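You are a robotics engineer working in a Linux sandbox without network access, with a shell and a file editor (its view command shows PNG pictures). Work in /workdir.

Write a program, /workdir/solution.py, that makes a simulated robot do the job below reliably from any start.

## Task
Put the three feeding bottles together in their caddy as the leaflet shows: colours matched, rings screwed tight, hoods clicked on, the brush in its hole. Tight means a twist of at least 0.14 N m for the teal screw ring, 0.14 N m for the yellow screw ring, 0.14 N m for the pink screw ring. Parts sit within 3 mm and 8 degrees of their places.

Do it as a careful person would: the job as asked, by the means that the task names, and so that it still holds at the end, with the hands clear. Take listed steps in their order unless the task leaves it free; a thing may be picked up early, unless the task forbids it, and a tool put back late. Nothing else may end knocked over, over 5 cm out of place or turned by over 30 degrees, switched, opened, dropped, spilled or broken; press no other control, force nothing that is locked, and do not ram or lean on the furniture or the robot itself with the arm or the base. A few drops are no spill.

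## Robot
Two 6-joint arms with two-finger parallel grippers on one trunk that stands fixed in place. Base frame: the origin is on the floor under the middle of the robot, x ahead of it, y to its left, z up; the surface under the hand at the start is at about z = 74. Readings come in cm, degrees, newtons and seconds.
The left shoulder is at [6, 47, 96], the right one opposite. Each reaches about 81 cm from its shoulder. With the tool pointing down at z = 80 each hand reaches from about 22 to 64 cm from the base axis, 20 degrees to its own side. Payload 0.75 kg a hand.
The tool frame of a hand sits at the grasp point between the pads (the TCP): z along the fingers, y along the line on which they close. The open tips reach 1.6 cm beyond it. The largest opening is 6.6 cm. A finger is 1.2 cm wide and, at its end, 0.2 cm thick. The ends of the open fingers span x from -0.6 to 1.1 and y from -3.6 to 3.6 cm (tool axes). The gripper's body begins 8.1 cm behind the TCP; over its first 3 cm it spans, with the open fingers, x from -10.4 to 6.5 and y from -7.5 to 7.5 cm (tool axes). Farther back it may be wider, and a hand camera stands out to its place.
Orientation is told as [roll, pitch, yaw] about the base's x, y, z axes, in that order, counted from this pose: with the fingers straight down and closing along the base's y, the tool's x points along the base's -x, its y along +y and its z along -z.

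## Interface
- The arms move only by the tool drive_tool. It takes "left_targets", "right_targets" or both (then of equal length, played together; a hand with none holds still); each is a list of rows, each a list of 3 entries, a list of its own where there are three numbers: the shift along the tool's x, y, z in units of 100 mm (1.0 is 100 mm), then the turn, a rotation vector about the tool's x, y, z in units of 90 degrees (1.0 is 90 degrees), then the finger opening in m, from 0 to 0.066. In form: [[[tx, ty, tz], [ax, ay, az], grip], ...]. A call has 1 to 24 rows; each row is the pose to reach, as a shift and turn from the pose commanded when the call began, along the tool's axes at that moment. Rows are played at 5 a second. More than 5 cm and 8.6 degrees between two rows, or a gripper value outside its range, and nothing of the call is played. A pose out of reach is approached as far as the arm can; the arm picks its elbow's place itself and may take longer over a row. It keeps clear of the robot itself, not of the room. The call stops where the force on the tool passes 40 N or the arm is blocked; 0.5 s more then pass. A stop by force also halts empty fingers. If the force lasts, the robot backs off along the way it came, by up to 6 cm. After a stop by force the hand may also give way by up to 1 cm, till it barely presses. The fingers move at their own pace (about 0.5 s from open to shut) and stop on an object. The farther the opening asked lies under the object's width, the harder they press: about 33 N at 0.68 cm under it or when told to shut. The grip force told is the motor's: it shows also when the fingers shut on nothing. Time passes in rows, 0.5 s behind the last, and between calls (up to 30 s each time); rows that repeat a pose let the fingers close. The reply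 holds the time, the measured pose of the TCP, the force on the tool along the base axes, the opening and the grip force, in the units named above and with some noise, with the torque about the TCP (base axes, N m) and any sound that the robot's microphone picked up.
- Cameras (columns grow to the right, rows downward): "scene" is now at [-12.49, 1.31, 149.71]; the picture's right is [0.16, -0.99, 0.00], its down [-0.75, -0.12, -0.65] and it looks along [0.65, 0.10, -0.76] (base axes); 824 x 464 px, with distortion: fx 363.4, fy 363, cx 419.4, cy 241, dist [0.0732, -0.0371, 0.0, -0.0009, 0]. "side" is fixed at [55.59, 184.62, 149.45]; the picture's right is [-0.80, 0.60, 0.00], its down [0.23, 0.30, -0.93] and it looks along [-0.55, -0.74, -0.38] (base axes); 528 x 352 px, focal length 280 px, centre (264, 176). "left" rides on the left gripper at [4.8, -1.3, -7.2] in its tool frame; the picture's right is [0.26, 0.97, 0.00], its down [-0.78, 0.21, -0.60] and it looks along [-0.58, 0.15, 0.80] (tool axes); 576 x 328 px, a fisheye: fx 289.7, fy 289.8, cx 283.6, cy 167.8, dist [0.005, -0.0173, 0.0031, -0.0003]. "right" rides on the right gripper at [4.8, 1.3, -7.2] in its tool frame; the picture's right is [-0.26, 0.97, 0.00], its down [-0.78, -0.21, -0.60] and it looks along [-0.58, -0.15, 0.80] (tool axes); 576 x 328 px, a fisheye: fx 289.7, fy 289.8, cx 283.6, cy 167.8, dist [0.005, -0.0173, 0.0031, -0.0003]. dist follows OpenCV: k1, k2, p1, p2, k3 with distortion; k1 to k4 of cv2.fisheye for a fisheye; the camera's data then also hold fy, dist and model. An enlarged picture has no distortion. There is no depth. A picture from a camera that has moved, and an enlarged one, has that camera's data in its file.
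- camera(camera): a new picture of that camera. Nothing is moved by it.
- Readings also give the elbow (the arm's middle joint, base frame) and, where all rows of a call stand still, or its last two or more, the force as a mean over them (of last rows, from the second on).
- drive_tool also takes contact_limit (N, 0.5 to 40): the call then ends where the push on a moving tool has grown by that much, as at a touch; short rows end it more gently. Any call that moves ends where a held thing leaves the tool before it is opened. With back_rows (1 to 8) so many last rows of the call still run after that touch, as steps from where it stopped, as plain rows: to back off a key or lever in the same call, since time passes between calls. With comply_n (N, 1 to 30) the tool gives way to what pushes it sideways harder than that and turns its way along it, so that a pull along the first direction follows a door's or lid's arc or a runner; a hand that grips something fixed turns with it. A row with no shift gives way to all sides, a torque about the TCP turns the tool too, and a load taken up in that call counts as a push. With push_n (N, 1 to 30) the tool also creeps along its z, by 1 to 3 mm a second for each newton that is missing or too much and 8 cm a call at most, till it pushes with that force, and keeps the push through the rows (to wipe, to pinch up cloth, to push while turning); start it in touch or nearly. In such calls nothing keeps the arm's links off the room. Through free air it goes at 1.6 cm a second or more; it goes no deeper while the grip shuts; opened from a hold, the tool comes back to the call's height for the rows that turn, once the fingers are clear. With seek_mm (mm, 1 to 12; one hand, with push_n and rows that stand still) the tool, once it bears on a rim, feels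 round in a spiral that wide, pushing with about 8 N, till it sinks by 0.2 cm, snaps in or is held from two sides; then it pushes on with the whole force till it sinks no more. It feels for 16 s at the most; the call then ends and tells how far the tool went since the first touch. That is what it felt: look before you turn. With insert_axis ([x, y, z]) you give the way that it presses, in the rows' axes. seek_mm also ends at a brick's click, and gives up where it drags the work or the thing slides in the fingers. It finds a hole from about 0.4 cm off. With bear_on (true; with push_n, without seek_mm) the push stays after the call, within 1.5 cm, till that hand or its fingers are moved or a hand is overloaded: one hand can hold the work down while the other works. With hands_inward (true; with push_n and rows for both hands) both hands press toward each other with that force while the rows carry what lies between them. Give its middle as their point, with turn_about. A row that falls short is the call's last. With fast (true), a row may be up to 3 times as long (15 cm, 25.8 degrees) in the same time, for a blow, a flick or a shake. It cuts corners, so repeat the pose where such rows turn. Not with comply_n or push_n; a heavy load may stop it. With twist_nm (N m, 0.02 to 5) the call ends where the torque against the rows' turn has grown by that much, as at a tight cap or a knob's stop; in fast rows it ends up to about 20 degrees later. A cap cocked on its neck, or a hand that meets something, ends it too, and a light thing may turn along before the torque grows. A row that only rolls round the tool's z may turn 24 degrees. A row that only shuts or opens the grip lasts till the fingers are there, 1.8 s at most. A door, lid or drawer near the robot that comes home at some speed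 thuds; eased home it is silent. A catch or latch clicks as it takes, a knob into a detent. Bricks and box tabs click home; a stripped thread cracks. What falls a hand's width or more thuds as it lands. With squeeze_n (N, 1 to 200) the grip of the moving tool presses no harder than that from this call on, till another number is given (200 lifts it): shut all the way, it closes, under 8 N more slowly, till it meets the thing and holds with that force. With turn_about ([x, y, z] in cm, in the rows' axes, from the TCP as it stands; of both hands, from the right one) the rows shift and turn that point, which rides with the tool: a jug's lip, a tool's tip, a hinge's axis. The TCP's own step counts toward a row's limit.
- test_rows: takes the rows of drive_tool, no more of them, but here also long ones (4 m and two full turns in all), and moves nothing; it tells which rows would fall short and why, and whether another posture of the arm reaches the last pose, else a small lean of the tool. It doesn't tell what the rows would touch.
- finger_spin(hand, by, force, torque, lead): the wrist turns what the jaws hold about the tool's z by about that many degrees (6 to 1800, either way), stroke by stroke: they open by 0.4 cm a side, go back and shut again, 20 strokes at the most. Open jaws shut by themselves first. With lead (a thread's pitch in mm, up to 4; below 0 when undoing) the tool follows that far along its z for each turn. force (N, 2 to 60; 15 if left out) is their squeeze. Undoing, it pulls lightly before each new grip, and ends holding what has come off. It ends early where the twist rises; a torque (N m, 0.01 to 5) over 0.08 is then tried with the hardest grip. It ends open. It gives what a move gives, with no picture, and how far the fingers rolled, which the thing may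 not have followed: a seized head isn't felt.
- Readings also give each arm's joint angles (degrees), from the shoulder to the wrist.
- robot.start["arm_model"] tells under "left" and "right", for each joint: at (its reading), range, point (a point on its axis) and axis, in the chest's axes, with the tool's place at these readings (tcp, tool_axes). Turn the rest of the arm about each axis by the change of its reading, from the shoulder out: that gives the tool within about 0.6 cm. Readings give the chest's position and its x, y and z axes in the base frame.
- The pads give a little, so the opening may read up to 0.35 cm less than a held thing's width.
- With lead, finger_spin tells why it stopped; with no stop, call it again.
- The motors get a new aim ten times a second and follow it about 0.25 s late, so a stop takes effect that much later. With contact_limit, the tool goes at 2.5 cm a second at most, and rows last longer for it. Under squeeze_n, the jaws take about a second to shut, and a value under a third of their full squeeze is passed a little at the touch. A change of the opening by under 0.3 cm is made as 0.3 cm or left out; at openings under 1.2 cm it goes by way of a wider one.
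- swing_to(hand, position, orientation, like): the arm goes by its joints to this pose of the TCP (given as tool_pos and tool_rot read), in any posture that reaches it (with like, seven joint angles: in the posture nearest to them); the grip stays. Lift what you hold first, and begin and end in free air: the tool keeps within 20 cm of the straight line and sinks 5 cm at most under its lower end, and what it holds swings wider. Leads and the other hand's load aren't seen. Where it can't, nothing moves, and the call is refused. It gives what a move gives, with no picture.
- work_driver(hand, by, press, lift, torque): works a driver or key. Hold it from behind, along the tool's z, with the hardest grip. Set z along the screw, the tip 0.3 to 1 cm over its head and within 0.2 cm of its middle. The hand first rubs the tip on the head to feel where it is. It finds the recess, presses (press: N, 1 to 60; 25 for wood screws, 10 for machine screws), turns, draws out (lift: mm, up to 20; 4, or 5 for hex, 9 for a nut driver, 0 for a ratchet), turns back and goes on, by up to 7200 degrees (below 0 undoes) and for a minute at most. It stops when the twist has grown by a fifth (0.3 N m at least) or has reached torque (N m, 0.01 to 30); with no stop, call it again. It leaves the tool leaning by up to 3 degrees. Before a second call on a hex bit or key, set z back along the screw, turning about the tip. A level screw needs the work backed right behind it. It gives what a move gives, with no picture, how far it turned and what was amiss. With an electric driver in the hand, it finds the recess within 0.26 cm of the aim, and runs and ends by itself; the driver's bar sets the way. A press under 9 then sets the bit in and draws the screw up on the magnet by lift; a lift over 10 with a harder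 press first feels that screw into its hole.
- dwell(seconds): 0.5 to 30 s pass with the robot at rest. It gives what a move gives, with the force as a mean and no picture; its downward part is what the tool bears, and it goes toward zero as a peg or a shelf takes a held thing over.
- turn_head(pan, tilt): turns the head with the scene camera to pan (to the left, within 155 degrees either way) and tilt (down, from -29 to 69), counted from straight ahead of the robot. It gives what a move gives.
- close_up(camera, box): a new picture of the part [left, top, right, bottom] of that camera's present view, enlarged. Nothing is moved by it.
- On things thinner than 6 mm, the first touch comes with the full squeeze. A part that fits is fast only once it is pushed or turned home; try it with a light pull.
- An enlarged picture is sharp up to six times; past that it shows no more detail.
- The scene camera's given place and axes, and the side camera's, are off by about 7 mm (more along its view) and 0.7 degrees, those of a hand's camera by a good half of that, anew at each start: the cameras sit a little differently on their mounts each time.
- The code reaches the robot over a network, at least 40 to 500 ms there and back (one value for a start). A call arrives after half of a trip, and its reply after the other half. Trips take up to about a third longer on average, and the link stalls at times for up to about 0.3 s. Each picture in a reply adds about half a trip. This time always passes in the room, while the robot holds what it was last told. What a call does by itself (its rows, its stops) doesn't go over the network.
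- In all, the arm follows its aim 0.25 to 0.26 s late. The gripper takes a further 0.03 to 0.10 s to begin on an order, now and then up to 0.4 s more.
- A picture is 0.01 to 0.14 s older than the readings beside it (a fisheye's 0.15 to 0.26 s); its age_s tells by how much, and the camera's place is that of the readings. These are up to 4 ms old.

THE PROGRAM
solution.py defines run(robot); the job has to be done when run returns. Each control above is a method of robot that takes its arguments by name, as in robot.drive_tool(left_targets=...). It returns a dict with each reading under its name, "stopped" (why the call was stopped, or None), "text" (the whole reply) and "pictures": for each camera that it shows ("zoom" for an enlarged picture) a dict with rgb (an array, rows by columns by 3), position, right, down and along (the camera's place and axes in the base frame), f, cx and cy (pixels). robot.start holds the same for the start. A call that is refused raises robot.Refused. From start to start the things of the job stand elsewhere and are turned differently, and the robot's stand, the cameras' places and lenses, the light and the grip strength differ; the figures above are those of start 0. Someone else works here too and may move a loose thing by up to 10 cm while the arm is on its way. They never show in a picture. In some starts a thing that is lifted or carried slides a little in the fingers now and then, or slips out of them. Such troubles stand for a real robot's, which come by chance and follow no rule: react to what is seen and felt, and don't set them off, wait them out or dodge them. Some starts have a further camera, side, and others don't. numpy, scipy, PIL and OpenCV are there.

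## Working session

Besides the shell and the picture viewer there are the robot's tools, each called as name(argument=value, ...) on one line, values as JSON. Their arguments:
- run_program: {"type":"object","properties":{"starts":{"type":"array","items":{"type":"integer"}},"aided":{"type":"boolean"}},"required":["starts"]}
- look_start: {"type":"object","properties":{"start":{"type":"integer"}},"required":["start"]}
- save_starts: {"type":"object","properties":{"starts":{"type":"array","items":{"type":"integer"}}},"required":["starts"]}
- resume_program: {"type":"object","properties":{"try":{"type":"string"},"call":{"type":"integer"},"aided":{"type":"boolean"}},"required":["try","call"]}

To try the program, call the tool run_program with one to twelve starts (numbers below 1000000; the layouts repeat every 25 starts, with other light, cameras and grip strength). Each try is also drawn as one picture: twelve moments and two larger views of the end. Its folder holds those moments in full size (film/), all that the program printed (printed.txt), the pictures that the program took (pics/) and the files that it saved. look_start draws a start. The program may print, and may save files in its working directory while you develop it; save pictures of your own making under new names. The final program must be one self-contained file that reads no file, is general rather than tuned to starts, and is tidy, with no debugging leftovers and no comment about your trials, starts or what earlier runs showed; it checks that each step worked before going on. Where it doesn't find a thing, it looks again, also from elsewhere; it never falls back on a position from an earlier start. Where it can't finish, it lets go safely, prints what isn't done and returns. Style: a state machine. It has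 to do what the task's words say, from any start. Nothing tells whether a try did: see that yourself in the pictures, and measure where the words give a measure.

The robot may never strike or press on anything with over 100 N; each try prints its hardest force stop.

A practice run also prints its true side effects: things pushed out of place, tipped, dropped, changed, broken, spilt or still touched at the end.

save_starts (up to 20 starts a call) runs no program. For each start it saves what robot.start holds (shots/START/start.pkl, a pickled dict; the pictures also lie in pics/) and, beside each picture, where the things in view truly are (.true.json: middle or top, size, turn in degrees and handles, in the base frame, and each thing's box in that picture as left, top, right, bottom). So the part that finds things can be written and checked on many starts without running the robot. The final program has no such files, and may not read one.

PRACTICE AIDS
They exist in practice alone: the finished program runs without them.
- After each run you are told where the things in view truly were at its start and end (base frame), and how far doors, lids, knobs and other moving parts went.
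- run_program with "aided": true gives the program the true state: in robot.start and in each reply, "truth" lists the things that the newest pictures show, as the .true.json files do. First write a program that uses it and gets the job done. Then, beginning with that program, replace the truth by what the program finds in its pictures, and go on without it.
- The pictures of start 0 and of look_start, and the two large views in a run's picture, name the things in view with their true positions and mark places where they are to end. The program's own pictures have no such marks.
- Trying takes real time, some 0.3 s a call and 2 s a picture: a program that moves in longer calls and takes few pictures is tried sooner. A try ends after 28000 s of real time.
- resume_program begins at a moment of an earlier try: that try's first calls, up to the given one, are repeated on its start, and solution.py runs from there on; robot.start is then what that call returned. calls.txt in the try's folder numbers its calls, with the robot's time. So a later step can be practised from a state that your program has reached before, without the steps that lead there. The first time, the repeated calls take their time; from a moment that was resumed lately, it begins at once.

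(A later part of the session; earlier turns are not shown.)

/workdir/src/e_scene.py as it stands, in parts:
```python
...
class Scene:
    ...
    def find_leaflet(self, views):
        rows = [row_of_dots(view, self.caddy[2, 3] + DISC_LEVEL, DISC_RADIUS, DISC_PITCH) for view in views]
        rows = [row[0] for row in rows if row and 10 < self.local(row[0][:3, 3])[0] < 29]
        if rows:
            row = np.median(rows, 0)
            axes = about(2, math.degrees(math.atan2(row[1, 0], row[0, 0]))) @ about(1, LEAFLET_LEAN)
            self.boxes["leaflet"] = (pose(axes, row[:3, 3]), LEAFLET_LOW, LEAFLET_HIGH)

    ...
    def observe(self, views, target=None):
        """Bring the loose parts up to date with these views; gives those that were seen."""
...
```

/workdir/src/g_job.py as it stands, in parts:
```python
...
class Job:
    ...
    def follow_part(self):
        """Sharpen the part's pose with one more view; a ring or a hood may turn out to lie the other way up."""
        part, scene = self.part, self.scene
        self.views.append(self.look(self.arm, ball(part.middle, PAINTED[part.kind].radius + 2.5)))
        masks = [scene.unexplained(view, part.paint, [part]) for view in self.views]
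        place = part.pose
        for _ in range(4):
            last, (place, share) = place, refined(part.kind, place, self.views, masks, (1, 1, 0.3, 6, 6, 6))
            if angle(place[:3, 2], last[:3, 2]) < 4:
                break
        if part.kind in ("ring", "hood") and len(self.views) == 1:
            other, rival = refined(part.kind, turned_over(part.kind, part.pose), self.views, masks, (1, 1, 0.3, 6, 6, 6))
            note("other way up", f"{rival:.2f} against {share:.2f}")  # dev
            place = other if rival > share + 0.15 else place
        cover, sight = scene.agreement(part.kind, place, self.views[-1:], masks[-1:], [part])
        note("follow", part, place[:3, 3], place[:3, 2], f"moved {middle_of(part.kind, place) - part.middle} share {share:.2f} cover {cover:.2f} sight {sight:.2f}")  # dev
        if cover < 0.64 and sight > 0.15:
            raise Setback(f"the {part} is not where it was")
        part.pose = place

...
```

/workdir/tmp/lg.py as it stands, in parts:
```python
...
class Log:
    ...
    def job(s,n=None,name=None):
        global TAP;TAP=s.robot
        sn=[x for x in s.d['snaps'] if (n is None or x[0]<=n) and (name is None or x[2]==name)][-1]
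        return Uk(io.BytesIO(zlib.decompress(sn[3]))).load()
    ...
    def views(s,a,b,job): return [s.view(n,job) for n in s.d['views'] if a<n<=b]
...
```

run_program(starts=[4,5,7,8,10,11,13,14], aided=true)

```text
start 4: the program ran to its end; ended at 524 s after 224 calls; force stops 0; side effects: none; picture: runs/024_start4/film.png
truly, at the start (base frame, cm): teal feeding bottle middle [45.6, 38.0, 80.4], turned 2.0 degrees; vent tube middle [36.7, 42.8, 77.7], turned 151.0 degrees; bottle teat middle [30.1, -0.7, 76.6], turned 108.0 degrees; yellow feeding bottle middle [74.5, 30.0, 76.6], turned -95.0 degrees; vent tube middle [45.6, 31.1, 76.3], turned -84.0 degrees; bottle teat middle [42.9, 13.3, 77.0], turned 162.0 degrees; pink feeding bottle middle [32.2, 29.9, 80.4], turned -14.0 degrees; vent tube middle [62.8, 13.6, 76.3], turned 151.0 degrees; bottle teat middle [32.6, -21.1, 77.0], turned 9.0 degrees; teat brush middle [38.5, -8.0, 80.9], turned -90.0 degrees; teal screw ring middle [66.4, -29.3, 75.9], turned 172.0 degrees; teal teat hood middle [39.0, -34.3, 76.1], turned 39.0 degrees; yellow screw ring middle [34.0, -14.4, 76.3], turned -90.0 degrees; yellow teat hood middle [48.9, -31.2, 77.1], turned 101.0 degrees; pink screw ring middle [40.3, -2.1, 76.3], turned -76.0 degrees; pink teat hood middle [65.3, -21.2, 76.9], turned 170.0 degrees
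truly, at the end (base frame, cm): teal feeding bottle middle [45.6, 38.0, 80.4], turned 2.0 degrees; vent tube middle [36.7, 42.8, 77.7], turned 151.0 degrees; bottle teat middle [30.1, -0.7, 76.6], turned 108.0 degrees; yellow feeding bottle middle [74.5, 30.0, 76.6], turned -95.0 degrees; vent tube middle [45.6, 31.1, 76.3], turned -84.0 degrees; bottle teat middle [42.9, 13.3, 77.0], turned 162.0 degrees; pink feeding bottle middle [32.2, 29.9, 80.4], turned -14.0 degrees; vent tube middle [62.8, 13.7, 76.3], turned 151.0 degrees; bottle teat middle [32.6, -21.1, 77.0], turned 9.0 degrees; teat brush middle [53.6, -8.3, 81.6], turned -85.0 degrees; teal screw ring middle [66.4, -29.3, 75.9], turned 172.0 degrees; teal teat hood middle [39.0, -34.3, 76.1], turned 39.0 degrees; yellow screw ring middle [34.0, -14.4, 76.3], turned -90.0 degrees; yellow teat hood middle [48.9, -31.2, 77.1], turned 101.0 degrees; pink screw ring middle [40.3, -2.1, 76.3], turned -76.0 degrees; pink teat hood middle [65.4, -21.2, 76.9], turned 169.0 degrees
Setback: dropped for the test
The three bottles and the brush are in the caddy.
calls 224 time 524 cpu 38 views 61

start 5: the program ran to its end; ended at 421 s after 213 calls; force stops 0; side effects: none; picture: runs/024_start5/film.png
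truly, at the start (base frame, cm): teal feeding bottle middle [51.1, 18.9, 80.4], turned 141.0 degrees; vent tube middle [30.6, 1.2, 75.7], turned 100.0 degrees; bottle teat middle [40.9, -0.5, 77.0], turned -13.0 degrees; yellow feeding bottle middle [72.4, 35.6, 76.7], turned -67.0 degrees; vent tube middle [30.2, 22.7, 77.7], turned -34.0 degrees; bottle teat middle [46.1, -34.2, 77.0], turned 2.0 degrees; pink feeding bottle middle [42.4, 7.9, 80.4], turned 39.0 degrees; vent tube middle [58.3, 30.9, 75.8], turned -21.0 degrees; bottle teat middle [31.6, -26.5, 77.0], turned 134.0 degrees; teat brush middle [38.5, -18.0, 80.9], turned -90.0 degrees; teal screw ring middle [55.8, -26.5, 76.3], turned 47.0 degrees; teal teat hood middle [41.3, -44.7, 76.1], turned 114.0 degrees; yellow screw ring middle [38.6, -34.0, 76.3], turned 11.0 degrees; yellow teat hood middle [29.2, -11.4, 76.5], turned 68.0 degrees; pink screw ring middle [54.7, -45.0, 75.3], turned -63.0 degrees; pink teat hood middle [68.3, -36.9, 76.1], turned -90.0 degrees
truly, at the end (base frame, cm): teal feeding bottle middle [51.1, 18.9, 80.4], turned 141.0 degrees; vent tube middle [30.6, 1.2, 75.7], turned 100.0 degrees; bottle teat middle [40.9, -0.5, 77.0], turned -13.0 degrees; yellow feeding bottle middle [72.4, 35.6, 76.7], turned -67.0 degrees; vent tube middle [30.2, 22.7, 77.7], turned -34.0 degrees; bottle teat middle [46.1, -34.2, 77.0], turned 2.0 degrees; pink feeding bottle middle [42.4, 7.9, 80.4], turned 39.0 degrees; vent tube middle [58.2, 31.0, 75.8], turned -20.0 degrees; bottle teat middle [31.6, -26.5, 77.0], turned 134.0 degrees; teat brush middle [53.7, -18.2, 81.6], turned 105.0 degrees; teal screw ring middle [55.8, -26.5, 76.3], turned 47.0 degrees; teal teat hood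 middle [41.3, -44.7, 76.1], turned 114.0 degrees; yellow screw ring middle [38.6, -34.0, 76.3], turned 11.0 degrees; yellow teat hood middle [29.2, -11.4, 76.5], turned 68.0 degrees; pink screw ring middle [54.7, -45.0, 75.3], turned -63.0 degrees; pink teat hood middle [68.3, -36.9, 76.1], turned -90.0 degrees
Setback: the right arm was stopped: out of reach
The three bottles and the brush are in the caddy.
calls 213 time 421 cpu 36 views 58

start 7: the program ran to its end; ended at 534 s after 256 calls; force stops 0; side effects: none; picture: runs/024_start7/film.png
truly, at the start (base frame, cm): teal feeding bottle middle [53.3, 39.9, 79.4], turned 130.0 degrees; vent tube middle [37.8, 28.0, 76.3], turned 149.0 degrees; bottle teat middle [37.8, -5.1, 77.0], turned 152.0 degrees; yellow feeding bottle middle [67.4, 29.6, 79.4], turned -109.0 degrees; vent tube middle [32.1, 14.5, 76.3], turned 170.0 degrees; bottle teat middle [30.1, 3.4, 76.6], turned 48.0 degrees; pink feeding bottle middle [37.4, 45.1, 76.6], turned 175.0 degrees; vent tube middle [55.1, 20.7, 76.3], turned -148.0 degrees; bottle teat middle [47.2, -30.9, 77.0], turned 156.0 degrees; teat brush middle [38.5, -13.0, 80.9], turned -90.0 degrees; teal screw ring middle [60.2, -21.5, 76.3], turned -73.0 degrees; teal teat hood middle [38.9, -41.2, 76.1], turned -178.0 degrees; yellow screw ring middle [33.6, -29.5, 76.3], turned -154.0 degrees; yellow teat hood middle [47.2, -41.9, 76.1], turned 105.0 degrees; pink screw ring middle [32.6, -15.5, 76.3], turned 75.0 degrees; pink teat hood middle [61.7, -34.1, 77.1], turned -10.0 degrees
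truly, at the end (base frame, cm): teal feeding bottle middle [53.3, 39.9, 79.4], turned 130.0 degrees; vent tube middle [37.8, 28.0, 76.3], turned 149.0 degrees; bottle teat middle [37.8, -5.1, 77.0], turned 152.0 degrees; yellow feeding bottle middle [67.4, 29.6, 79.4], turned -109.0 degrees; vent tube middle [32.1, 14.5, 76.3], turned 170.0 degrees; bottle teat middle [30.1, 3.4, 76.6], turned 48.0 degrees; pink feeding bottle middle [37.4, 45.1, 76.6], turned 175.0 degrees; vent tube middle [55.1, 20.7, 76.3], turned -148.0 degrees; bottle teat middle [47.2, -30.9, 77.0], turned 156.0 degrees; teat brush middle [53.7, -13.3, 81.6], turned -9.0 degrees; teal screw ring middle [60.2, -21.5, 76.3], turned -73.0 degrees; teal teat hood middle [38.9, -41.2, 76.1], turned -178.0 degrees; yellow screw ring middle [33.6, -29.5, 76.3], turned -154.0 degrees; yellow teat hood middle [47.2, -41.9, 76.1], turned 105.0 degrees; pink screw ring middle [32.6, -15.5, 76.3], turned 75.0 degrees; pink teat hood middle [61.7, -34.1, 77.1], turned -10.0 degrees
Setback: dropped for the test
Setback: the orange brush is not where it was
The three bottles and the brush are in the caddy.
calls 256 time 533 cpu 42 views 69

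start 8: the program ran to its end; ended at 412 s after 221 calls; force stops 0; side effects: none; picture: runs/024_start8/film.png
truly, at the start (base frame, cm): teal feeding bottle middle [42.6, 38.2, 79.4], turned 54.0 degrees; vent tube middle [30.4, 12.0, 75.7], turned 126.0 degrees; bottle teat middle [41.8, 23.9, 77.0], turned -50.0 degrees; yellow feeding bottle middle [71.7, 25.6, 76.6], turned -90.0 degrees; vent tube middle [44.1, 0.4, 76.3], turned 175.0 degrees; bottle teat middle [44.1, -9.6, 77.0], turned 53.0 degrees; pink feeding bottle middle [33.1, 35.2, 80.4], turned 87.0 degrees; vent tube middle [66.1, 33.3, 77.7], turned 154.0 degrees; bottle teat middle [43.9, 9.3, 77.0], turned 71.0 degrees; teat brush middle [38.5, -13.0, 80.9], turned -90.0 degrees; teal screw ring middle [57.4, -22.7, 76.3], turned -11.0 degrees; teal teat hood middle [30.3, -26.2, 76.8], turned -71.0 degrees; yellow screw ring middle [30.6, 1.8, 76.1], turned -38.0 degrees; yellow teat hood middle [43.9, -32.9, 77.1], turned -5.0 degrees; pink screw ring middle [31.6, -34.2, 76.3], turned -86.0 degrees; pink teat hood middle [67.0, -28.5, 76.6], turned 3.0 degrees
truly, at the end (base frame, cm): teal feeding bottle middle [42.6, 38.2, 79.4], turned 54.0 degrees; vent tube middle [30.4, 12.0, 75.7], turned 126.0 degrees; bottle teat middle [41.8, 23.9, 77.0], turned -50.0 degrees; yellow feeding bottle middle [71.7, 25.6, 76.6], turned -90.0 degrees; vent tube middle [44.1, 0.4, 76.3], turned 175.0 degrees; bottle teat middle [44.1, -9.6, 77.0], turned 53.0 degrees; pink feeding bottle middle [33.1, 35.2, 80.4], turned 87.0 degrees; vent tube middle [66.1, 33.3, 77.7], turned 154.0 degrees; bottle teat middle [43.9, 9.3, 77.0], turned 72.0 degrees; teat brush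 middle [53.6, -13.3, 81.6], turned 110.0 degrees; teal screw ring middle [57.4, -22.7, 76.3], turned -11.0 degrees; teal teat hood middle [30.3, -26.2, 76.8], turned -71.0 degrees; yellow screw ring middle [30.6, 1.8, 76.1], turned -38.0 degrees; yellow teat hood middle [43.9, -32.9, 77.1], turned -5.0 degrees; pink screw ring middle [31.6, -34.2, 76.3], turned -86.0 degrees; pink teat hood middle [67.0, -28.5, 76.6], turned 3.0 degrees
Setback: dropped for the test
The three bottles and the brush are in the caddy.
calls 221 time 412 cpu 36 views 61

start 10: the program ran to its end; ended at 486 s after 263 calls; force stops 0; side effects: none; picture: runs/024_start10/film.png
truly, at the start (base frame, cm): teal feeding bottle middle [43.2, 19.9, 80.4], turned -44.0 degrees; vent tube middle [33.1, -5.7, 75.7], turned -86.0 degrees; bottle teat middle [44.1, -9.6, 77.0], turned -9.0 degrees; yellow feeding bottle middle [58.2, 45.0, 76.7], turned -4.0 degrees; vent tube middle [48.9, 38.1, 77.7], turned -46.0 degrees; bottle teat middle [38.8, -26.0, 77.0], turned -171.0 degrees; pink feeding bottle middle [32.9, 33.1, 80.4], turned 115.0 degrees; vent tube middle [62.0, -1.1, 76.3], turned 35.0 degrees; bottle teat middle [30.0, 13.6, 76.6], turned 16.0 degrees; teat brush middle [38.5, -13.0, 80.9], turned -90.0 degrees; teal screw ring middle [66.3, -33.0, 75.9], turned -135.0 degrees; teal teat hood middle [45.0, -40.4, 76.1], turned -5.0 degrees; yellow screw ring middle [35.2, -39.8, 75.3], turned 32.0 degrees; yellow teat hood middle [29.3, -22.5, 76.6], turned -44.0 degrees; pink screw ring middle [55.3, -40.2, 75.3], turned -151.0 degrees; pink teat hood middle [57.3, -28.2, 77.1], turned 6.0 degrees
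truly, at the end (base frame, cm): teal feeding bottle middle [43.2, 19.9, 80.4], turned -44.0 degrees; vent tube middle [33.1, -5.7, 75.7], turned -86.0 degrees; bottle teat middle [44.0, -9.6, 77.0], turned -9.0 degrees; yellow feeding bottle middle [58.2, 45.0, 76.7], turned -4.0 degrees; vent tube middle [48.9, 38.1, 77.7], turned -46.0 degrees; bottle teat middle [38.8, -26.0, 77.0], turned -171.0 degrees; pink feeding bottle middle [32.9, 33.1, 80.4], turned 115.0 degrees; vent tube middle [62.0, -1.1, 76.3], turned 35.0 degrees; bottle teat middle [29.9, 13.6, 76.6], turned 16.0 degrees; teat brush middle [53.6, -13.4, 81.6], turned 116.0 degrees; teal screw ring middle [66.3, -33.0, 75.9], turned -135.0 degrees; teal teat hood middle [45.0, -40.4, 76.1], turned -5.0 degrees; yellow screw ring middle [35.2, -39.8, 75.3], turned 32.0 degrees; yellow teat hood middle [29.2, -22.5, 76.5], turned -44.0 degrees; pink screw ring middle [55.3, -40.2, 75.3], turned -151.0 degrees; pink teat hood middle [57.3, -28.2, 77.1], turned 6.0 degrees
Setback: dropped for the test
The three bottles and the brush are in the caddy.
calls 263 time 486 cpu 44 views 68

start 11: the program ran to its end; ended at 519 s after 268 calls; force stops 0; side effects: none; picture: runs/024_start11/film.png
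truly, at the start (base frame, cm): teal feeding bottle middle [53.7, 44.8, 76.7], turned -175.0 degrees; vent tube middle [35.8, 28.6, 77.7], turned 83.0 degrees; bottle teat middle [43.1, 31.7, 77.0], turned -141.0 degrees; yellow feeding bottle middle [67.3, 28.2, 80.4], turned 88.0 degrees; vent tube middle [46.5, 12.8, 76.3], turned -169.0 degrees; bottle teat middle [54.2, -19.2, 77.0], turned -6.0 degrees; pink feeding bottle middle [44.9, 40.6, 79.4], turned -49.0 degrees; vent tube middle [68.1, 14.6, 76.3], turned -25.0 degrees; bottle teat middle [47.2, -1.3, 77.0], turned 5.0 degrees; teat brush middle [43.5, -13.0, 80.9], turned -90.0 degrees; teal screw ring middle [72.2, -34.8, 75.3], turned -167.0 degrees; teal teat hood middle [45.8, -30.5, 77.1], turned 115.0 degrees; yellow screw ring middle [50.2, -39.2, 75.3], turned 18.0 degrees; yellow teat hood middle [36.0, -37.1, 76.6], turned 158.0 degrees; pink screw ring middle [37.4, -14.4, 76.3], turned -150.0 degrees; pink teat hood middle [68.8, -19.0, 77.1], turned 87.0 degrees
truly, at the end (base frame, cm): teal feeding bottle middle [53.7, 44.8, 76.7], turned -175.0 degrees; vent tube middle [35.8, 28.6, 77.7], turned 83.0 degrees; bottle teat middle [43.1, 31.7, 77.0], turned -141.0 degrees; yellow feeding bottle middle [67.3, 28.2, 80.4], turned 88.0 degrees; vent tube middle [46.5, 12.8, 76.3], turned -169.0 degrees; bottle teat middle [54.2, -19.2, 77.0], turned -6.0 degrees; pink feeding bottle middle [44.9, 40.6, 79.4], turned -49.0 degrees; vent tube middle [68.1, 14.6, 76.3], turned -25.0 degrees; bottle teat middle [47.2, -1.3, 77.0], turned 5.0 degrees; teat brush middle [58.7, -13.3, 81.6], turned -22.0 degrees; teal screw ring middle [72.2, -34.8, 75.3], turned -167.0 degrees; teal teat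 hood middle [45.8, -30.5, 77.1], turned 115.0 degrees; yellow screw ring middle [50.2, -39.2, 75.3], turned 18.0 degrees; yellow teat hood middle [36.0, -37.1, 76.6], turned 158.0 degrees; pink screw ring middle [37.4, -14.4, 76.3], turned -150.0 degrees; pink teat hood middle [68.8, -19.0, 77.1], turned 87.0 degrees
Setback: dropped for the test
The three bottles and the brush are in the caddy.
calls 268 time 518 cpu 47 views 75

start 13: the program ran to its end; ended at 505 s after 230 calls; force stops 0; side effects: none; picture: runs/024_start13/film.png
truly, at the start (base frame, cm): teal feeding bottle middle [48.3, 30.4, 79.4], turned 96.0 degrees; vent tube middle [35.7, 26.9, 77.7], turned -104.0 degrees; bottle teat middle [48.2, 10.0, 77.0], turned 1.0 degrees; yellow feeding bottle middle [64.0, 25.1, 80.4], turned 160.0 degrees; vent tube middle [36.3, 3.7, 75.7], turned -149.0 degrees; bottle teat middle [46.9, -7.7, 77.0], turned -146.0 degrees; pink feeding bottle middle [45.6, 18.6, 80.4], turned 104.0 degrees; vent tube middle [63.4, 14.6, 76.3], turned 77.0 degrees; bottle teat middle [36.6, -8.8, 77.0], turned 43.0 degrees; teat brush middle [43.5, -23.0, 80.9], turned -90.0 degrees; teal screw ring middle [68.9, -42.7, 76.3], turned 34.0 degrees; teal teat hood middle [35.4, -17.2, 76.8], turned -113.0 degrees; yellow screw ring middle [42.9, -36.1, 76.3], turned 56.0 degrees; yellow teat hood middle [39.3, -49.0, 76.6], turned -100.0 degrees; pink screw ring middle [52.3, -39.3, 76.3], turned -113.0 degrees; pink teat hood middle [67.5, -23.5, 77.1], turned -140.0 degrees
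truly, at the end (base frame, cm): teal feeding bottle middle [48.3, 30.4, 79.4], turned 96.0 degrees; vent tube middle [35.7, 26.9, 77.7], turned -104.0 degrees; bottle teat middle [48.2, 10.0, 77.0], turned 1.0 degrees; yellow feeding bottle middle [64.0, 25.1, 80.4], turned 160.0 degrees; vent tube middle [36.3, 3.7, 75.7], turned -149.0 degrees; bottle teat middle [46.9, -7.7, 77.0], turned -146.0 degrees; pink feeding bottle middle [45.6, 18.6, 80.4], turned 104.0 degrees; vent tube middle [63.4, 14.6, 76.3], turned 77.0 degrees; bottle teat middle [36.6, -8.8, 77.0], turned 43.0 degrees; teat brush middle [58.8, -23.3, 81.6], turned 95.0 degrees; teal screw ring middle [68.9, -42.7, 76.3], turned 34.0 degrees; teal teat hood middle [35.4, -17.2, 76.8], turned -113.0 degrees; yellow screw ring middle [42.9, -36.1, 76.3], turned 56.0 degrees; yellow teat hood middle [39.3, -49.0, 76.6], turned -100.0 degrees; pink screw ring middle [52.2, -39.4, 76.3], turned -114.0 degrees; pink teat hood middle [67.5, -23.5, 77.1], turned -140.0 degrees
Setback: dropped for the test
The three bottles and the brush are in the caddy.
calls 230 time 504 cpu 34 views 61

start 14: the program ran to its end; ended at 438 s after 232 calls; force stops 0; side effects: none; picture: runs/024_start14/film.png
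truly, at the start (base frame, cm): teal feeding bottle middle [48.3, 48.6, 79.4], turned -76.0 degrees; vent tube middle [43.8, 24.1, 76.3], turned 165.0 degrees; bottle teat middle [30.3, 30.3, 76.6], turned 151.0 degrees; yellow feeding bottle middle [71.9, 39.7, 76.7], turned -91.0 degrees; vent tube middle [30.2, 23.2, 77.7], turned 28.0 degrees; bottle teat middle [49.7, 38.4, 77.0], turned 95.0 degrees; pink feeding bottle middle [33.8, 39.3, 80.4], turned -25.0 degrees; vent tube middle [60.8, 29.9, 76.3], turned 142.0 degrees; bottle teat middle [29.8, -0.8, 76.5], turned 106.0 degrees; teat brush middle [38.5, -3.0, 80.9], turned -90.0 degrees; teal screw ring middle [59.5, -18.9, 76.3], turned -158.0 degrees; teal teat hood middle [56.0, -30.1, 76.1], turned 169.0 degrees; yellow screw ring middle [32.0, -19.3, 76.3], turned 180.0 degrees; yellow teat hood middle [43.2, -14.1, 77.1], turned 86.0 degrees; pink screw ring middle [45.6, -31.9, 75.3], turned 16.0 degrees; pink teat hood middle [68.1, -17.4, 76.1], turned -151.0 degrees
truly, at the end (base frame, cm): teal feeding bottle middle [48.3, 48.6, 79.4], turned -76.0 degrees; vent tube middle [43.8, 24.1, 76.3], turned 165.0 degrees; bottle teat middle [30.3, 30.3, 76.6], turned 151.0 degrees; yellow feeding bottle middle [71.9, 39.7, 76.7], turned -91.0 degrees; vent tube middle [30.2, 23.2, 77.7], turned 28.0 degrees; bottle teat middle [49.7, 38.4, 77.0], turned 95.0 degrees; pink feeding bottle middle [33.8, 39.3, 80.4], turned -25.0 degrees; vent tube middle [60.8, 29.9, 76.3], turned 142.0 degrees; bottle teat middle [29.8, -0.8, 76.5], turned 106.0 degrees; teat brush middle [53.7, -3.2, 81.6], turned 20.0 degrees; teal screw ring middle [59.5, -18.9, 76.3], turned -158.0 degrees; teal teat hood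 middle [56.0, -30.1, 76.1], turned 169.0 degrees; yellow screw ring middle [32.0, -19.3, 76.3], turned 180.0 degrees; yellow teat hood middle [43.2, -14.1, 77.1], turned 86.0 degrees; pink screw ring middle [45.6, -31.9, 75.3], turned 16.0 degrees; pink teat hood middle [68.1, -17.4, 76.1], turned -151.0 degrees
Setback: dropped for the test
The three bottles and the brush are in the caddy.
calls 232 time 438 cpu 36 views 63
```

```bash
cd /workdir/tmp; export OMP_NUM_THREADS=1 OPENBLAS_NUM_THREADS=1; python3 t33.py 24 brush 4 5 7 8 10 11 13 14 2>&1 | cut -c1-330; grep -h -B3 -A12 "not where" ../runs/024_start7*/notes.txt | cut -c1-180
```

```text
4:146 r35 w1.2 h2 t0 g1.05 H0.2/0/.66 !test
4:183 r70 w1.2 h2 t88 g1.05 H0.1/0/.90 H0.1/0/.78 [-0.12 -0.04 t0] -0.0 0.0 P0.05/0.2/0.75
5:147 r35 w1.2 h2 t0 g1.03 H0.1/0/.78 !was stopped: out
5:175 r35 w1.2 h2 t0 g1.03 H0.1/0/.79 H0.0/0/.70 [0.14 -0.08 t0] -0.0 0.2 P0.29/1.2/0.77
7:143 r35 w1.2 h2 t0 g1.07 H0.1/0/.90 !test
7:181 r90 w1.2 hN !is not where
7:208 r75 w1.2 h2 t88 g1.04 H0.1/0/.95 H0.1/0/.89 [0.31 -0.19 t2] 1.0 H0.1/0/.87 [0.42 -0.10 t3] 0.0 0.3 P0.15/0.4/0.80
8:142 r35 w1.2 h2 t0 g1.05 H0.1/0/.72 !test
8:180 r75 w1.2 h2 t88 g1.0 H0.2/0/.90 H0.1/0/.81 [-0.13 -0.19 t0] 0.1 0.3 P0.25/0.3/0.78
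10:146 r35 w1.2 h2 t0 g1.05 H0.1/0/.90 !test
10:185 r110r w1.2 hN t88 g1.04 H0.1/0/.91 H0.1/0/.90
10:215 r75 w1.2 h2 t88 g1.05 H0.1/0/.83 H0.1/0/.78 [-0.22 -0.37 t1] 1.0 H0.0/0/.77 [-0.04 -0.15 t1] 0.3 0.3 P0.27/0.5/0.79
11:195 r35 w1.2 h2 t0 g1.04 H0.1/0/.82 !test
11:226 r75 w1.2 h2 t88 g1.04 H0.1/0/.91 H0.1/0/.79 [-0.10 0.09 t0] 0.1 0.3 P0.23/0.3/0.77
13:147 r35 w1.2 h2 t0 g1.06 H0.3/0/.77 !test
13:186 r75 w1.2 h2 t88 g1.06 H0.2/0/.89 H0.1/0/.83 [-0.02 -0.03 t1] 0.1 0.2 P0.30/0.5/0.81
14:153 l35 w1.2 h2 t0 g1.06 H0.0/0/.73 !test
14:189 r75 w1.2 h2 t88 g1.06 H0.2/0/.93 H0.2/0/.98 [-0.17 0.18 t0] -0.1 0.3 P0.12/0.1/0.87
[189 404s] follow orange brush [ 41.31 -10.04  75.91] [ 0.73 -0.68 -0.04] moved [-0.34  0.13  0.12] share 0.58 cover 0.73 sight 1.00
[189 404s] STATE take orange brush
[192 407s] follow orange brush [41.26 -9.98 75.92] [ 0.73 -0.68 -0.04] moved [-0.06  0.05  0.01] share 0.55 cover 0.51 sight 1.00
[192 407s] SETBACK the orange brush is not where it was
[192 407s] STATE recover orange brush
[195 414s] STATE search orange brush
[201 425s] search orange brush True [ 43.12 -11.86  75.95] lost []
[201 425s] STATE choose orange brush
[201 425s] STATE review orange brush
[208 441s] caddy [array([ 0.02,  0.  , -0.  ]), array([-0.04,  0.02, -0.  ])]
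[208 441s] STATE choose orange brush
[208 441s] move orange brush right 75 0 1.2 hole 2 [ 53.19 -13.31  75.7 ]
[208 441s] STATE inspect orange brush
[213 454s] follow orange brush [ 46.46 -14.72  75.61] [-0.74  0.67  0.07] moved [ 0.58 -0.35 -0.07] share 0.84 cover 0.85 sight 1.00
[216 459s] follow orange brush [ 46.49 -14.82  75.74] [-0.73  0.68  0.07] moved [ 0.04 -0.07  0.1 ] share 0.77 cover 0.92 sight 1.00
[216 459s] STATE take orange brush
```

```bash
cd /workdir && python3 - <<'E'
p='src/g_job.py';s=open(p).read()
s=s.replace('''        if part.kind in ("ring", "hood") and len(self.views) == 1:
''','''        if len(self.views) == 1 and (part.kind in ("ring", "hood") or part.kind == "brush" and place[2, 2] < 0.7):
''')
s=s.replace("a ring or a hood may turn out to lie the other way up.","it may turn out to lie the other way round.")
open(p,'w').write(s)
E
python3 build.py
```

```text
(no output)
```

run_program(starts=[50,51,52,53,57,58,59,60,61,62,68,70], aided=true)

```text
start 50: the simulator could not run this start; take another

start 51: the simulator could not run this start; take another

start 52: the simulator could not run this start; take another

start 53: the program ran to its end; ended at 1680 s after 892 calls; force stops 0; side effects: none; picture: runs/025_start53/film.png
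truly, at the start (base frame, cm): teal feeding bottle middle [49.5, 44.0, 79.4], turned 25.0 degrees; vent tube middle [49.8, -0.4, 76.3], turned -174.0 degrees; bottle teat middle [48.9, 9.8, 77.0], turned 135.0 degrees; yellow feeding bottle middle [66.6, 49.2, 76.6], turned -179.0 degrees; vent tube middle [40.3, 43.3, 77.7], turned 120.0 degrees; bottle teat middle [34.9, 14.2, 76.5], turned 66.0 degrees; pink feeding bottle middle [37.6, 34.8, 80.4], turned -76.0 degrees; vent tube middle [59.7, 41.2, 77.7], turned -15.0 degrees; bottle teat middle [56.8, -17.4, 77.0], turned 11.0 degrees; teat brush middle [43.5, -8.0, 80.9], turned -90.0 degrees; teal screw ring middle [68.6, -10.2, 76.3], turned 82.0 degrees; teal teat hood middle [37.7, -33.0, 76.7], turned 162.0 degrees; yellow screw ring middle [45.5, -24.5, 76.3], turned -88.0 degrees; yellow teat hood middle [37.9, -23.0, 77.1], turned -43.0 degrees; pink screw ring middle [53.2, -35.7, 75.3], turned 25.0 degrees; pink teat hood middle [72.7, -30.8, 76.1], turned 168.0 degrees
truly, at the end (base frame, cm): teal feeding bottle middle [58.6, 15.2, 81.1], turned 162.0 degrees; vent tube middle [58.7, -1.7, 84.0], turned 29.0 degrees; bottle teat middle [58.6, 6.7, 88.8], turned 105.0 degrees; yellow feeding bottle middle [58.6, 6.8, 81.1], turned 10.0 degrees; vent tube middle [58.5, 15.2, 84.0], turned -106.0 degrees; bottle teat middle [58.5, 15.2, 88.8], turned -151.0 degrees; pink feeding bottle middle [58.7, -1.8, 81.1], turned 52.0 degrees; vent tube middle [58.6, 6.8, 84.0], turned 12.0 degrees; bottle teat middle [58.7, -1.7, 88.8], turned -108.0 degrees; teat brush middle [43.5, -8.0, 80.9], turned -90.0 degrees; teal screw ring middle [71.3, -8.5, 75.9], turned 60.0 degrees; teal teat hood middle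 [37.7, -33.0, 76.7], turned 162.0 degrees; yellow screw ring middle [58.6, 6.8, 86.7], turned 164.0 degrees; yellow teat hood middle [37.9, -23.0, 77.1], turned -43.0 degrees; pink screw ring middle [58.7, -1.8, 86.7], turned -109.0 degrees; pink teat hood middle [72.7, -30.8, 76.1], turned 168.0 degrees
Setback: the fingers missed the teal ring
Not done: teal ring, teal hood, yellow hood, pink hood, orange brush
calls 892 time 1680 cpu 123 views 175

start 57: the simulator could not run this start; take another

start 58: the program ran to its end; ended at 2087 s after 1094 calls; force stops 0; side effects: none; picture: runs/025_start58/film.png
truly, at the start (base frame, cm): teal feeding bottle middle [42.6, 38.2, 79.4], turned 54.0 degrees; vent tube middle [30.4, 12.0, 75.7], turned 126.0 degrees; bottle teat middle [41.8, 23.9, 77.0], turned -50.0 degrees; yellow feeding bottle middle [71.7, 25.6, 76.6], turned -90.0 degrees; vent tube middle [44.1, 0.4, 76.3], turned 175.0 degrees; bottle teat middle [44.1, -9.6, 77.0], turned 53.0 degrees; pink feeding bottle middle [33.1, 35.2, 80.4], turned 87.0 degrees; vent tube middle [66.1, 33.3, 77.7], turned 154.0 degrees; bottle teat middle [43.9, 9.3, 77.0], turned 71.0 degrees; teat brush middle [38.5, -13.0, 80.9], turned -90.0 degrees; teal screw ring middle [57.4, -22.7, 76.3], turned -11.0 degrees; teal teat hood middle [30.3, -26.2, 76.8], turned -71.0 degrees; yellow screw ring middle [30.6, 1.8, 76.1], turned -38.0 degrees; yellow teat hood middle [43.9, -32.9, 77.1], turned -5.0 degrees; pink screw ring middle [31.6, -34.2, 76.3], turned -86.0 degrees; pink teat hood middle [67.0, -28.5, 76.6], turned 3.0 degrees
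truly, at the end (base frame, cm): teal feeding bottle middle [53.7, 10.4, 81.1], turned 146.0 degrees; vent tube middle [53.7, 10.4, 84.0], turned 33.0 degrees; bottle teat middle [53.7, 1.8, 88.8], turned 16.0 degrees; yellow feeding bottle middle [53.7, 1.8, 81.1], turned -13.0 degrees; vent tube middle [53.7, -6.6, 84.0], turned 15.0 degrees; bottle teat middle [53.6, -6.6, 88.8], turned -114.0 degrees; pink feeding bottle middle [53.6, -6.6, 81.1], turned -104.0 degrees; vent tube middle [53.6, 1.7, 84.0], turned 55.0 degrees; bottle teat middle [53.7, 10.4, 88.8], turned 43.0 degrees; teat brush middle [53.5, -13.3, 81.6], turned 128.0 degrees; teal screw ring middle [53.7, 10.4, 86.7], turned 10.0 degrees; teal teat hood middle [53.7, 10.4, 89.4], turned 170.0 degrees; yellow screw ring middle [53.7, 1.8, 86.7], turned -29.0 degrees; yellow teat hood middle [53.7, 1.8, 89.4], turned -129.0 degrees; pink screw ring middle [53.6, -6.6, 86.7], turned 104.0 degrees; pink teat hood middle [53.6, -6.6, 89.4], turned 33.0 degrees
Setback: the left arm was stopped: stopped in row 10 (left hand): the held thing left the tool; the commanded pose is now the measured one
The three bottles and the brush are in the caddy.
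calls 1094 time 2087 cpu 162 views 205

start 59: the simulator could not run this start; take another

start 60: the simulator could not run this start; take another

start 61: the simulator could not run this start; take another

start 62: the simulator could not run this start; take another

start 68: the simulator could not run this start; take another

start 70: the program ran to its end; ended at 1616 s after 802 calls; force stops 0; side effects: none; picture: runs/025_start70/film.png
truly, at the start (base frame, cm): teal feeding bottle middle [61.3, 40.5, 79.4], turned -150.0 degrees; vent tube middle [34.1, 38.7, 77.7], turned 168.0 degrees; bottle teat middle [50.0, 36.9, 76.6], turned -99.0 degrees; yellow feeding bottle middle [72.9, 29.1, 76.6], turned 86.0 degrees; vent tube middle [32.5, 29.9, 75.7], turned -119.0 degrees; bottle teat middle [29.8, -1.6, 76.5], turned -75.0 degrees; pink feeding bottle middle [33.0, 17.2, 80.4], turned 166.0 degrees; vent tube middle [62.7, -2.1, 76.3], turned -170.0 degrees; bottle teat middle [44.7, -20.5, 77.0], turned -92.0 degrees; teat brush middle [38.5, -13.0, 80.9], turned -90.0 degrees; teal screw ring middle [53.2, -23.1, 76.3], turned -54.0 degrees; teal teat hood middle [31.8, -38.4, 76.6], turned -125.0 degrees; yellow screw ring middle [37.5, -20.6, 76.3], turned 96.0 degrees; yellow teat hood middle [37.6, -8.1, 77.1], turned -91.0 degrees; pink screw ring middle [36.8, 5.7, 76.3], turned -121.0 degrees; pink teat hood middle [58.0, -38.2, 76.7], turned -40.0 degrees
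truly, at the end (base frame, cm): teal feeding bottle middle [53.7, 10.4, 81.1], turned -170.0 degrees; vent tube middle [53.7, 10.4, 84.0], turned -62.0 degrees; bottle teat middle [53.7, 10.4, 88.8], turned 127.0 degrees; yellow feeding bottle middle [53.7, 1.8, 81.1], turned 163.0 degrees; vent tube middle [53.7, 1.8, 84.0], turned 111.0 degrees; bottle teat middle [53.7, 1.7, 88.8], turned 64.0 degrees; pink feeding bottle middle [53.6, -6.8, 81.1], turned 142.0 degrees; vent tube middle [53.7, -6.7, 84.0], turned -172.0 degrees; bottle teat middle [53.6, -6.7, 88.8], turned 138.0 degrees; teat brush middle [38.5, -13.0, 80.9], turned -90.0 degrees; teal screw ring middle [53.2, -23.1, 76.3], turned -54.0 degrees; teal teat hood middle [31.8, -38.4, 76.6], turned -125.0 degrees; yellow screw ring middle [37.5, -20.6, 76.3], turned 96.0 degrees; yellow teat hood middle [37.6, -8.1, 77.1], turned -91.0 degrees; pink screw ring middle [36.8, 5.7, 76.3], turned -121.0 degrees; pink teat hood middle [58.0, -38.2, 76.7], turned -39.0 degrees
Setback: the left arm was stopped: stopped in row 1 (left hand): the held thing left the tool; the commanded pose is now the measured one
Not done: purple vent, tan teat, teal ring, yellow ring, pink ring, teal hood, yellow hood, pink hood, orange brush
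calls 802 time 1616 cpu 155 views 212
```

```bash
cd /workdir; ls -d runs/025*; for d in runs/025*; do echo $d $(ls $d | tr '\n' ' '); done; df -h /workdir | tail -1; du -sh runs; free -m | head -2; grep -n "SETBACK" runs/025_start53/notes.txt runs/025_start70/notes.txt | cut -c1-200; n=$(grep -n "move teal ring" runs/025_start53/notes.txt | head -1 | cut -d: -f1); sed -n "$n,\$p" runs/025_start53/notes.txt | cut -c1-190 | head -40
```

```text
runs/025_start50
runs/025_start51
runs/025_start52
runs/025_start53
runs/025_start57
runs/025_start58
runs/025_start59
runs/025_start60
runs/025_start61
runs/025_start62
runs/025_start68
runs/025_start70
runs/025_start50 pics printed.txt solution.py
runs/025_start51 pics printed.txt solution.py
runs/025_start52 pics printed.txt solution.py
runs/025_start53 calls.txt film film.png log.pkl notes.txt pics printed.txt solution.py
runs/025_start57 pics printed.txt solution.py
runs/025_start58 calls.txt film film.png log.pkl notes.txt pics printed.txt solution.py
runs/025_start59 pics printed.txt solution.py
runs/025_start60 pics printed.txt solution.py
runs/025_start61 pics printed.txt solution.py
runs/025_start62 pics printed.txt solution.py
runs/025_start68 pics printed.txt solution.py
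runs/025_start70 calls.txt film film.png log.pkl notes.txt pics printed.txt solution.py
/dev/vda        252G  6.3G   75G   8% /
4.8G	runs
               total        used        free      shared  buff/cache   available
Mem:            3984         374        3551          13         293        3610
runs/025_start53/notes.txt:203:[477 896s] SETBACK the fingers missed the teal ring
runs/025_start70/notes.txt:212:[514 1012s] SETBACK the left arm was stopped: stopped in row 1 (left hand): the held thing left the tool; the commanded pose is now the measured one
[463 868s] move teal ring right 45 0 4.4 hole None [41.37 12.51 75.14]
[463 868s] STATE inspect teal ring
[466 877s] other way up 0.48 against 0.80
[466 877s] follow teal ring [ 68.3  -10.38  75.22] [ 0.   -0.01  1.  ] moved [0.06 0.22 0.04] share 0.80 cover 0.96 sight 0.94
[469 884s] follow teal ring [ 68.29 -10.57  75.29] [ 0. -0.  1.] moved [-0.02 -0.19  0.07] share 0.55 cover 0.93 sight 0.89
[469 884s] STATE take teal ring
[472 887s] follow teal ring [ 68.27 -10.61  75.25] [0.01 0.02 1.  ] moved [-0.01  0.   -0.05] share 0.50 cover 0.95 sight 0.88
[477 896s] gripped 0.0 of 4.4 miss 0.07 [ 0.27 -0.2   0.01]
[477 896s] SETBACK the fingers missed the teal ring
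[477 896s] STATE recover teal ring
[480 902s] STATE search teal ring
[486 912s] search teal ring True [70.89 -8.97 76.19] lost []
[486 912s] STATE choose teal ring
[486 912s] STATE review teal ring
[493 931s] caddy [array([ 0.01, -0.05, -0.03]), array([-0.03,  0.04,  0.03])]
[493 931s] in place? tan teat [ 0.05 -0.06  0.14] across 0.15 tilt 0.2 share 0.45 cover 0.93 sight 2.00
[493 931s] in place? tan teat [ 0.07 -0.05  0.18] across 0.19 tilt 0.2 share 0.49 cover 0.96 sight 2.00
[493 931s] in place? tan teat [ 0.07 -0.1   0.16] across 0.20 tilt 0.7 share 0.47 cover 0.95 sight 2.00
[493 931s] STATE choose teal ring
[493 931s] move yellow ring right 55 0 5.16 hole 1 [58.35  6.42 85.95]
[493 931s] STATE inspect yellow ring
[498 948s] other way up 0.37 against 0.62
[498 948s] follow yellow ring [ 45.02 -24.85  75.13] [-0.01  0.01  1.  ] moved [-0.07 -0.02 -0.01] share 0.62 cover 0.84 sight 0.99
[501 955s] follow yellow ring [ 44.94 -24.86  75.03] [-0.01  0.03  1.  ] moved [-0.07  0.02 -0.1 ] share 0.50 cover 0.87 sight 0.99
[501 955s] STATE take yellow ring
[504 958s] follow yellow ring [ 45.   -24.85  75.09] [-0.01  0.02  1.  ] moved [ 0.06 -0.01  0.06] share 0.43 cover 0.83 sight 1.00
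[508 966s] gripped 5.06 of 5.16 miss 0.10 [0.09 0.09 0.07]
[511 969s] in hand [ 1.22 -0.01  1.61] [-0.8  -0.01 -0.6 ] moved [-0.2  -0.01  0.1 ] 1.8 share 0.80 gap 5.06
[511 969s] STATE carry yellow ring
[515 981s] caddy? 164 [ 0.02 -0.05  0.17]
[518 988s] in hand [ 1.26 -0.02  1.62] [-0.81 -0.   -0.59] moved [ 0.04 -0.01  0.01] 1.0 share 0.84 gap 5.06
[518 988s] STATE insert yellow ring
[519 991s] line up [ 0.01 -0.04  0.32] -0.3248399218391995 0.11242547334387999
[520 993s] peck 0.4 miss 0 lag 0.16 [ 0.05 -0.    0.56] [2.2, 4.6, -0.6]
[521 994s] peck -0.3 miss 0 lag 0.36 [0.12 0.03 0.36] [3.5, 5.7, 4.8]
[521 994s] STATE release yellow ring
[525 1000s] in place? yellow ring [0.22 0.05 0.16] across 0.22 tilt 0.2 share 0.81 cover 0.94 sight 0.91
[525 1000s] STATE choose yellow ring
[525 1000s] STATE screw yellow ring
[525 1000s] screw left 30 0 11
```

```bash
cd /workdir && n=$(grep -n "SETBACK" runs/025_start70/notes.txt | head -1 | cut -d: -f1); sed -n "$((n-12)),$((n+22))p" runs/025_start70/notes.txt | cut -c1-190; echo ...; tail -42 runs/025_start70/notes.txt | cut -c1-190
```

```text
[487 963s] move tan teat left 25 0 2.96 hole 0 [53.8  10.18 86.8 ]
[487 963s] STATE inspect tan teat
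[491 975s] follow tan teat [50.32 36.26 74.86] [-0.02  0.34  0.94] moved [0.06 0.19 0.11] share 0.72 cover 0.90 sight 1.00
[494 981s] follow tan teat [50.23 36.13 74.92] [-0.    0.36  0.93] moved [-0.06 -0.09  0.04] share 0.77 cover 0.95 sight 1.00
[494 981s] STATE take tan teat
[497 985s] follow tan teat [50.23 36.13 74.91] [-0.    0.36  0.93] moved [ 0.    0.01 -0.  ] share 0.80 cover 0.97 sight 1.00
[502 992s] gripped 2.75 of 2.96 miss 0.10 [-0.17  0.12 -0.08]
[505 996s] in hand [0.96 0.03 2.18] [-0.42 -0.   -0.91] moved [-0.12  0.03 -0.05] 0.4 share 0.85 gap 2.75
[505 996s] STATE carry tan teat
[509 1005s] caddy? 110 [ 0.01 -0.01  0.23]
[512 1009s] in hand [ 1.13 -0.01  2.56] [-0.43  0.01 -0.9 ] moved [ 0.16 -0.03  0.38] 1.1 share 0.77 gap 2.73
[512 1009s] STATE insert tan teat
[514 1012s] SETBACK the left arm was stopped: stopped in row 1 (left hand): the held thing left the tool; the commanded pose is now the measured one
[514 1012s] STATE recover tan teat
[517 1018s] STATE search tan teat
[523 1030s] search tan teat False False lost ['tan teat']
[523 1030s] STATE survey tan teat
[573 1128s] lost ['tan teat']
[573 1128s] STATE choose tan teat
[573 1128s] STATE review tan teat
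[580 1150s] caddy [array([-0.04,  0.04,  0.07]), array([-0.02, -0.01,  0.08])]
[580 1150s] in place? purple vent [0.05 0.11 0.12] across 0.17 tilt 1.5 share 0.02 cover 0.18 sight 1.85
[580 1150s] STATE search purple vent
[587 1169s] search purple vent False False lost ['purple vent', 'tan teat']
[587 1169s] STATE survey purple vent
[639 1271s] lost ['purple vent', 'tan teat']
[639 1271s] STATE choose purple vent
[639 1271s] STATE review purple vent
[646 1293s] caddy [array([-0.02,  0.03, -0.03]), array([ 0.01, -0.01,  0.02])]
[646 1293s] in place? teal bottle [ 0.19 -0.12  0.1 ] across 0.24 tilt 1.9 share 0.26 cover 0.93 sight 1.14
[646 1293s] in place? tan teat [ 0.09 -0.13  0.19] across 0.25 tilt 0.5 share 0.48 cover 0.94 sight 2.00
[646 1293s] in place? tan teat [ 0.04 -0.08  0.2 ] across 0.22 tilt 1.1 share 0.50 cover 0.96 sight 2.00
[646 1293s] STATE choose purple vent
[646 1293s] STATE survey purple vent
[697 1391s] lost ['purple vent', 'tan teat']
...
[487 963s] STATE inspect tan teat
[491 975s] follow tan teat [50.32 36.26 74.86] [-0.02  0.34  0.94] moved [0.06 0.19 0.11] share 0.72 cover 0.90 sight 1.00
[494 981s] follow tan teat [50.23 36.13 74.92] [-0.    0.36  0.93] moved [-0.06 -0.09  0.04] share 0.77 cover 0.95 sight 1.00
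[494 981s] STATE take tan teat
[497 985s] follow tan teat [50.23 36.13 74.91] [-0.    0.36  0.93] moved [ 0.    0.01 -0.  ] share 0.80 cover 0.97 sight 1.00
[502 992s] gripped 2.75 of 2.96 miss 0.10 [-0.17  0.12 -0.08]
[505 996s] in hand [0.96 0.03 2.18] [-0.42 -0.   -0.91] moved [-0.12  0.03 -0.05] 0.4 share 0.85 gap 2.75
[505 996s] STATE carry tan teat
[509 1005s] caddy? 110 [ 0.01 -0.01  0.23]
[512 1009s] in hand [ 1.13 -0.01  2.56] [-0.43  0.01 -0.9 ] moved [ 0.16 -0.03  0.38] 1.1 share 0.77 gap 2.73
[512 1009s] STATE insert tan teat
[514 1012s] SETBACK the left arm was stopped: stopped in row 1 (left hand): the held thing left the tool; the commanded pose is now the measured one
[514 1012s] STATE recover tan teat
[517 1018s] STATE search tan teat
[523 1030s] search tan teat False False lost ['tan teat']
[523 1030s] STATE survey tan teat
[573 1128s] lost ['tan teat']
[573 1128s] STATE choose tan teat
[573 1128s] STATE review tan teat
[580 1150s] caddy [array([-0.04,  0.04,  0.07]), array([-0.02, -0.01,  0.08])]
[580 1150s] in place? purple vent [0.05 0.11 0.12] across 0.17 tilt 1.5 share 0.02 cover 0.18 sight 1.85
[580 1150s] STATE search purple vent
[587 1169s] search purple vent False False lost ['purple vent', 'tan teat']
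[587 1169s] STATE survey purple vent
[639 1271s] lost ['purple vent', 'tan teat']
[639 1271s] STATE choose purple vent
[639 1271s] STATE review purple vent
[646 1293s] caddy [array([-0.02,  0.03, -0.03]), array([ 0.01, -0.01,  0.02])]
[646 1293s] in place? teal bottle [ 0.19 -0.12  0.1 ] across 0.24 tilt 1.9 share 0.26 cover 0.93 sight 1.14
[646 1293s] in place? tan teat [ 0.09 -0.13  0.19] across 0.25 tilt 0.5 share 0.48 cover 0.94 sight 2.00
[646 1293s] in place? tan teat [ 0.04 -0.08  0.2 ] across 0.22 tilt 1.1 share 0.50 cover 0.96 sight 2.00
[646 1293s] STATE choose purple vent
[646 1293s] STATE survey purple vent
[697 1391s] lost ['purple vent', 'tan teat']
[697 1391s] STATE choose purple vent
[697 1391s] STATE survey purple vent
[749 1498s] lost ['purple vent', 'tan teat']
[749 1498s] STATE choose purple vent
[749 1498s] STATE survey purple vent
[801 1607s] lost ['purple vent', 'tan teat']
[801 1607s] STATE choose purple vent
[801 1607s] STATE finish purple vent
```

```bash
cd /workdir && for s in 50 51 52 57 59 60 61 62 68; do echo "== $s: $(ls runs/025_start$s/pics | wc -l) pics, last $(ls -t runs/025_start$s/pics | head -1) $(stat -c %y runs/025_start$s/pics | cut -c12-19); printed: $(cat runs/025_start$s/printed.txt | tail -2 | cut -c1-200)"; done; for s in 53 58 70; do echo "== $s $(ls runs/025_start$s/pics | wc -l) $(stat -c %y runs/025_start$s/notes.txt| cut -c12-19)"; done; ls -l --time-style=full-iso runs/025_start50/pics | tail -4;  ls -l --time-style=full-iso runs/025_start59/pics | tail -4
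```

```text
== 50: 96 pics, last 000_left.json 13:00:52; printed: 
== 51: 96 pics, last 000_left.json 13:00:38; printed: 
== 52: 96 pics, last 000_left.json 13:00:15; printed: 
== 57: 96 pics, last 000_left.json 13:00:07; printed: 
== 59: 96 pics, last 000_left.json 13:00:19; printed: 
== 60: 96 pics, last 000_left.json 13:00:22; printed: 
== 61: 96 pics, last 000_left.json 12:59:36; printed: 
== 62: 96 pics, last 000_left.json 13:01:00; printed: 
== 68: 96 pics, last 000_left.json 12:59:54; printed: 
== 53 358 13:42:12
== 58 418 13:50:18
== 70 432 13:36:58
-rw-r--r-- 1 agent agent    196 1970-01-01 00:00:00.000000000 +0000 175_zoom.json
-rw-r--r-- 1 agent agent 463629 1970-01-01 00:00:00.000000000 +0000 175_zoom.png
-rw-r--r-- 1 agent agent    197 1970-01-01 00:00:00.000000000 +0000 179_zoom.json
-rw-r--r-- 1 agent agent 421307 1970-01-01 00:00:00.000000000 +0000 179_zoom.png
-rw-r--r-- 1 agent agent    197 1970-01-01 00:00:00.000000000 +0000 174_zoom.json
-rw-r--r-- 1 agent agent 404693 1970-01-01 00:00:00.000000000 +0000 174_zoom.png
-rw-r--r-- 1 agent agent    196 1970-01-01 00:00:00.000000000 +0000 177_zoom.json
-rw-r--r-- 1 agent agent 429897 1970-01-01 00:00:00.000000000 +0000 177_zoom.png
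```

```bash
cd /workdir && (dmesg 2>/dev/null | tail -5); ls runs/025_start50/pics | sort | tail -6 | tr '\n' ' '; echo; ls runs/025_start53/pics | grep png | sort | sed -n 44,54p | tr '\n' ' '; echo; head -12 runs/025_start53/notes.txt | cut -c1-150; cd tmp; cat > t46.py <<'E'
from lg import *
import resource,time
L=Log(25,53);S=[s for s in L.d['snaps'] if s[2]=='survey'][0];j=L.job(S[0],'survey');n=[s for s in L.d['snaps'] if s[2]=='choose'][0][0]
print('loaded',resource.getrusage(0).ru_maxrss//1024)
V=L.views(S[0],n,j);print(len(V),resource.getrusage(0).ru_maxrss//1024);t=time.process_time()
j.scene.boxes.pop('unseen');j.scene.find_leaflet(V);print('leaflet',time.process_time()-t,resource.getrusage(0).ru_maxrss//1024);j.scene.observe(V);print('observe',time.process_time()-t,resource.getrusage(0).ru_maxrss//1024)
E
export OMP_NUM_THREADS=1 OPENBLAS_NUM_THREADS=1; python3 t46.py
```

```text
172_zoom.json 172_zoom.png 175_zoom.json 175_zoom.png 179_zoom.json 179_zoom.png 
161_zoom.png 164_zoom.png 167_zoom.png 171_zoom.png 174_zoom.png 179_zoom.png 182_zoom.png 185_zoom.png 194_zoom.png 199_zoom.png 202_zoom.png 
[0 0s] STATE begin 
[2 4s] STATE find_caddy 
[95 180s] STATE survey 
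[144 259s] lost []
[144 259s] STATE choose 
[144 259s] move teal bottle left 35 0 5.4 hole 0 [58.38 14.92 75.84]
[144 259s] STATE inspect teal bottle
[148 270s] follow teal bottle [49.43 43.46 74.25] [-0.    0.03  1.  ] moved [-0.13 -0.22  0.  ] share 0.89 cover 0.98 sight 1.00
[151 276s] follow teal bottle [49.47 43.58 74.27] [-0.01  0.01  1.  ] moved [0.03 0.09 0.03] share 0.74 cover 0.94 sight 1.00
[151 276s] STATE take teal bottle
[154 279s] follow teal bottle [49.46 43.6  74.27] [-0.    0.01  1.  ] moved [-0.01  0.   -0.01] share 0.73 cover 0.91 sight 1.00
[159 287s] gripped 5.25 of 5.4 miss 0.16 [ 0.23 -0.06  0.16]
loaded 111
16 126
leaflet 0.7078611720000001 218
observe 31.037356528999997 283
```

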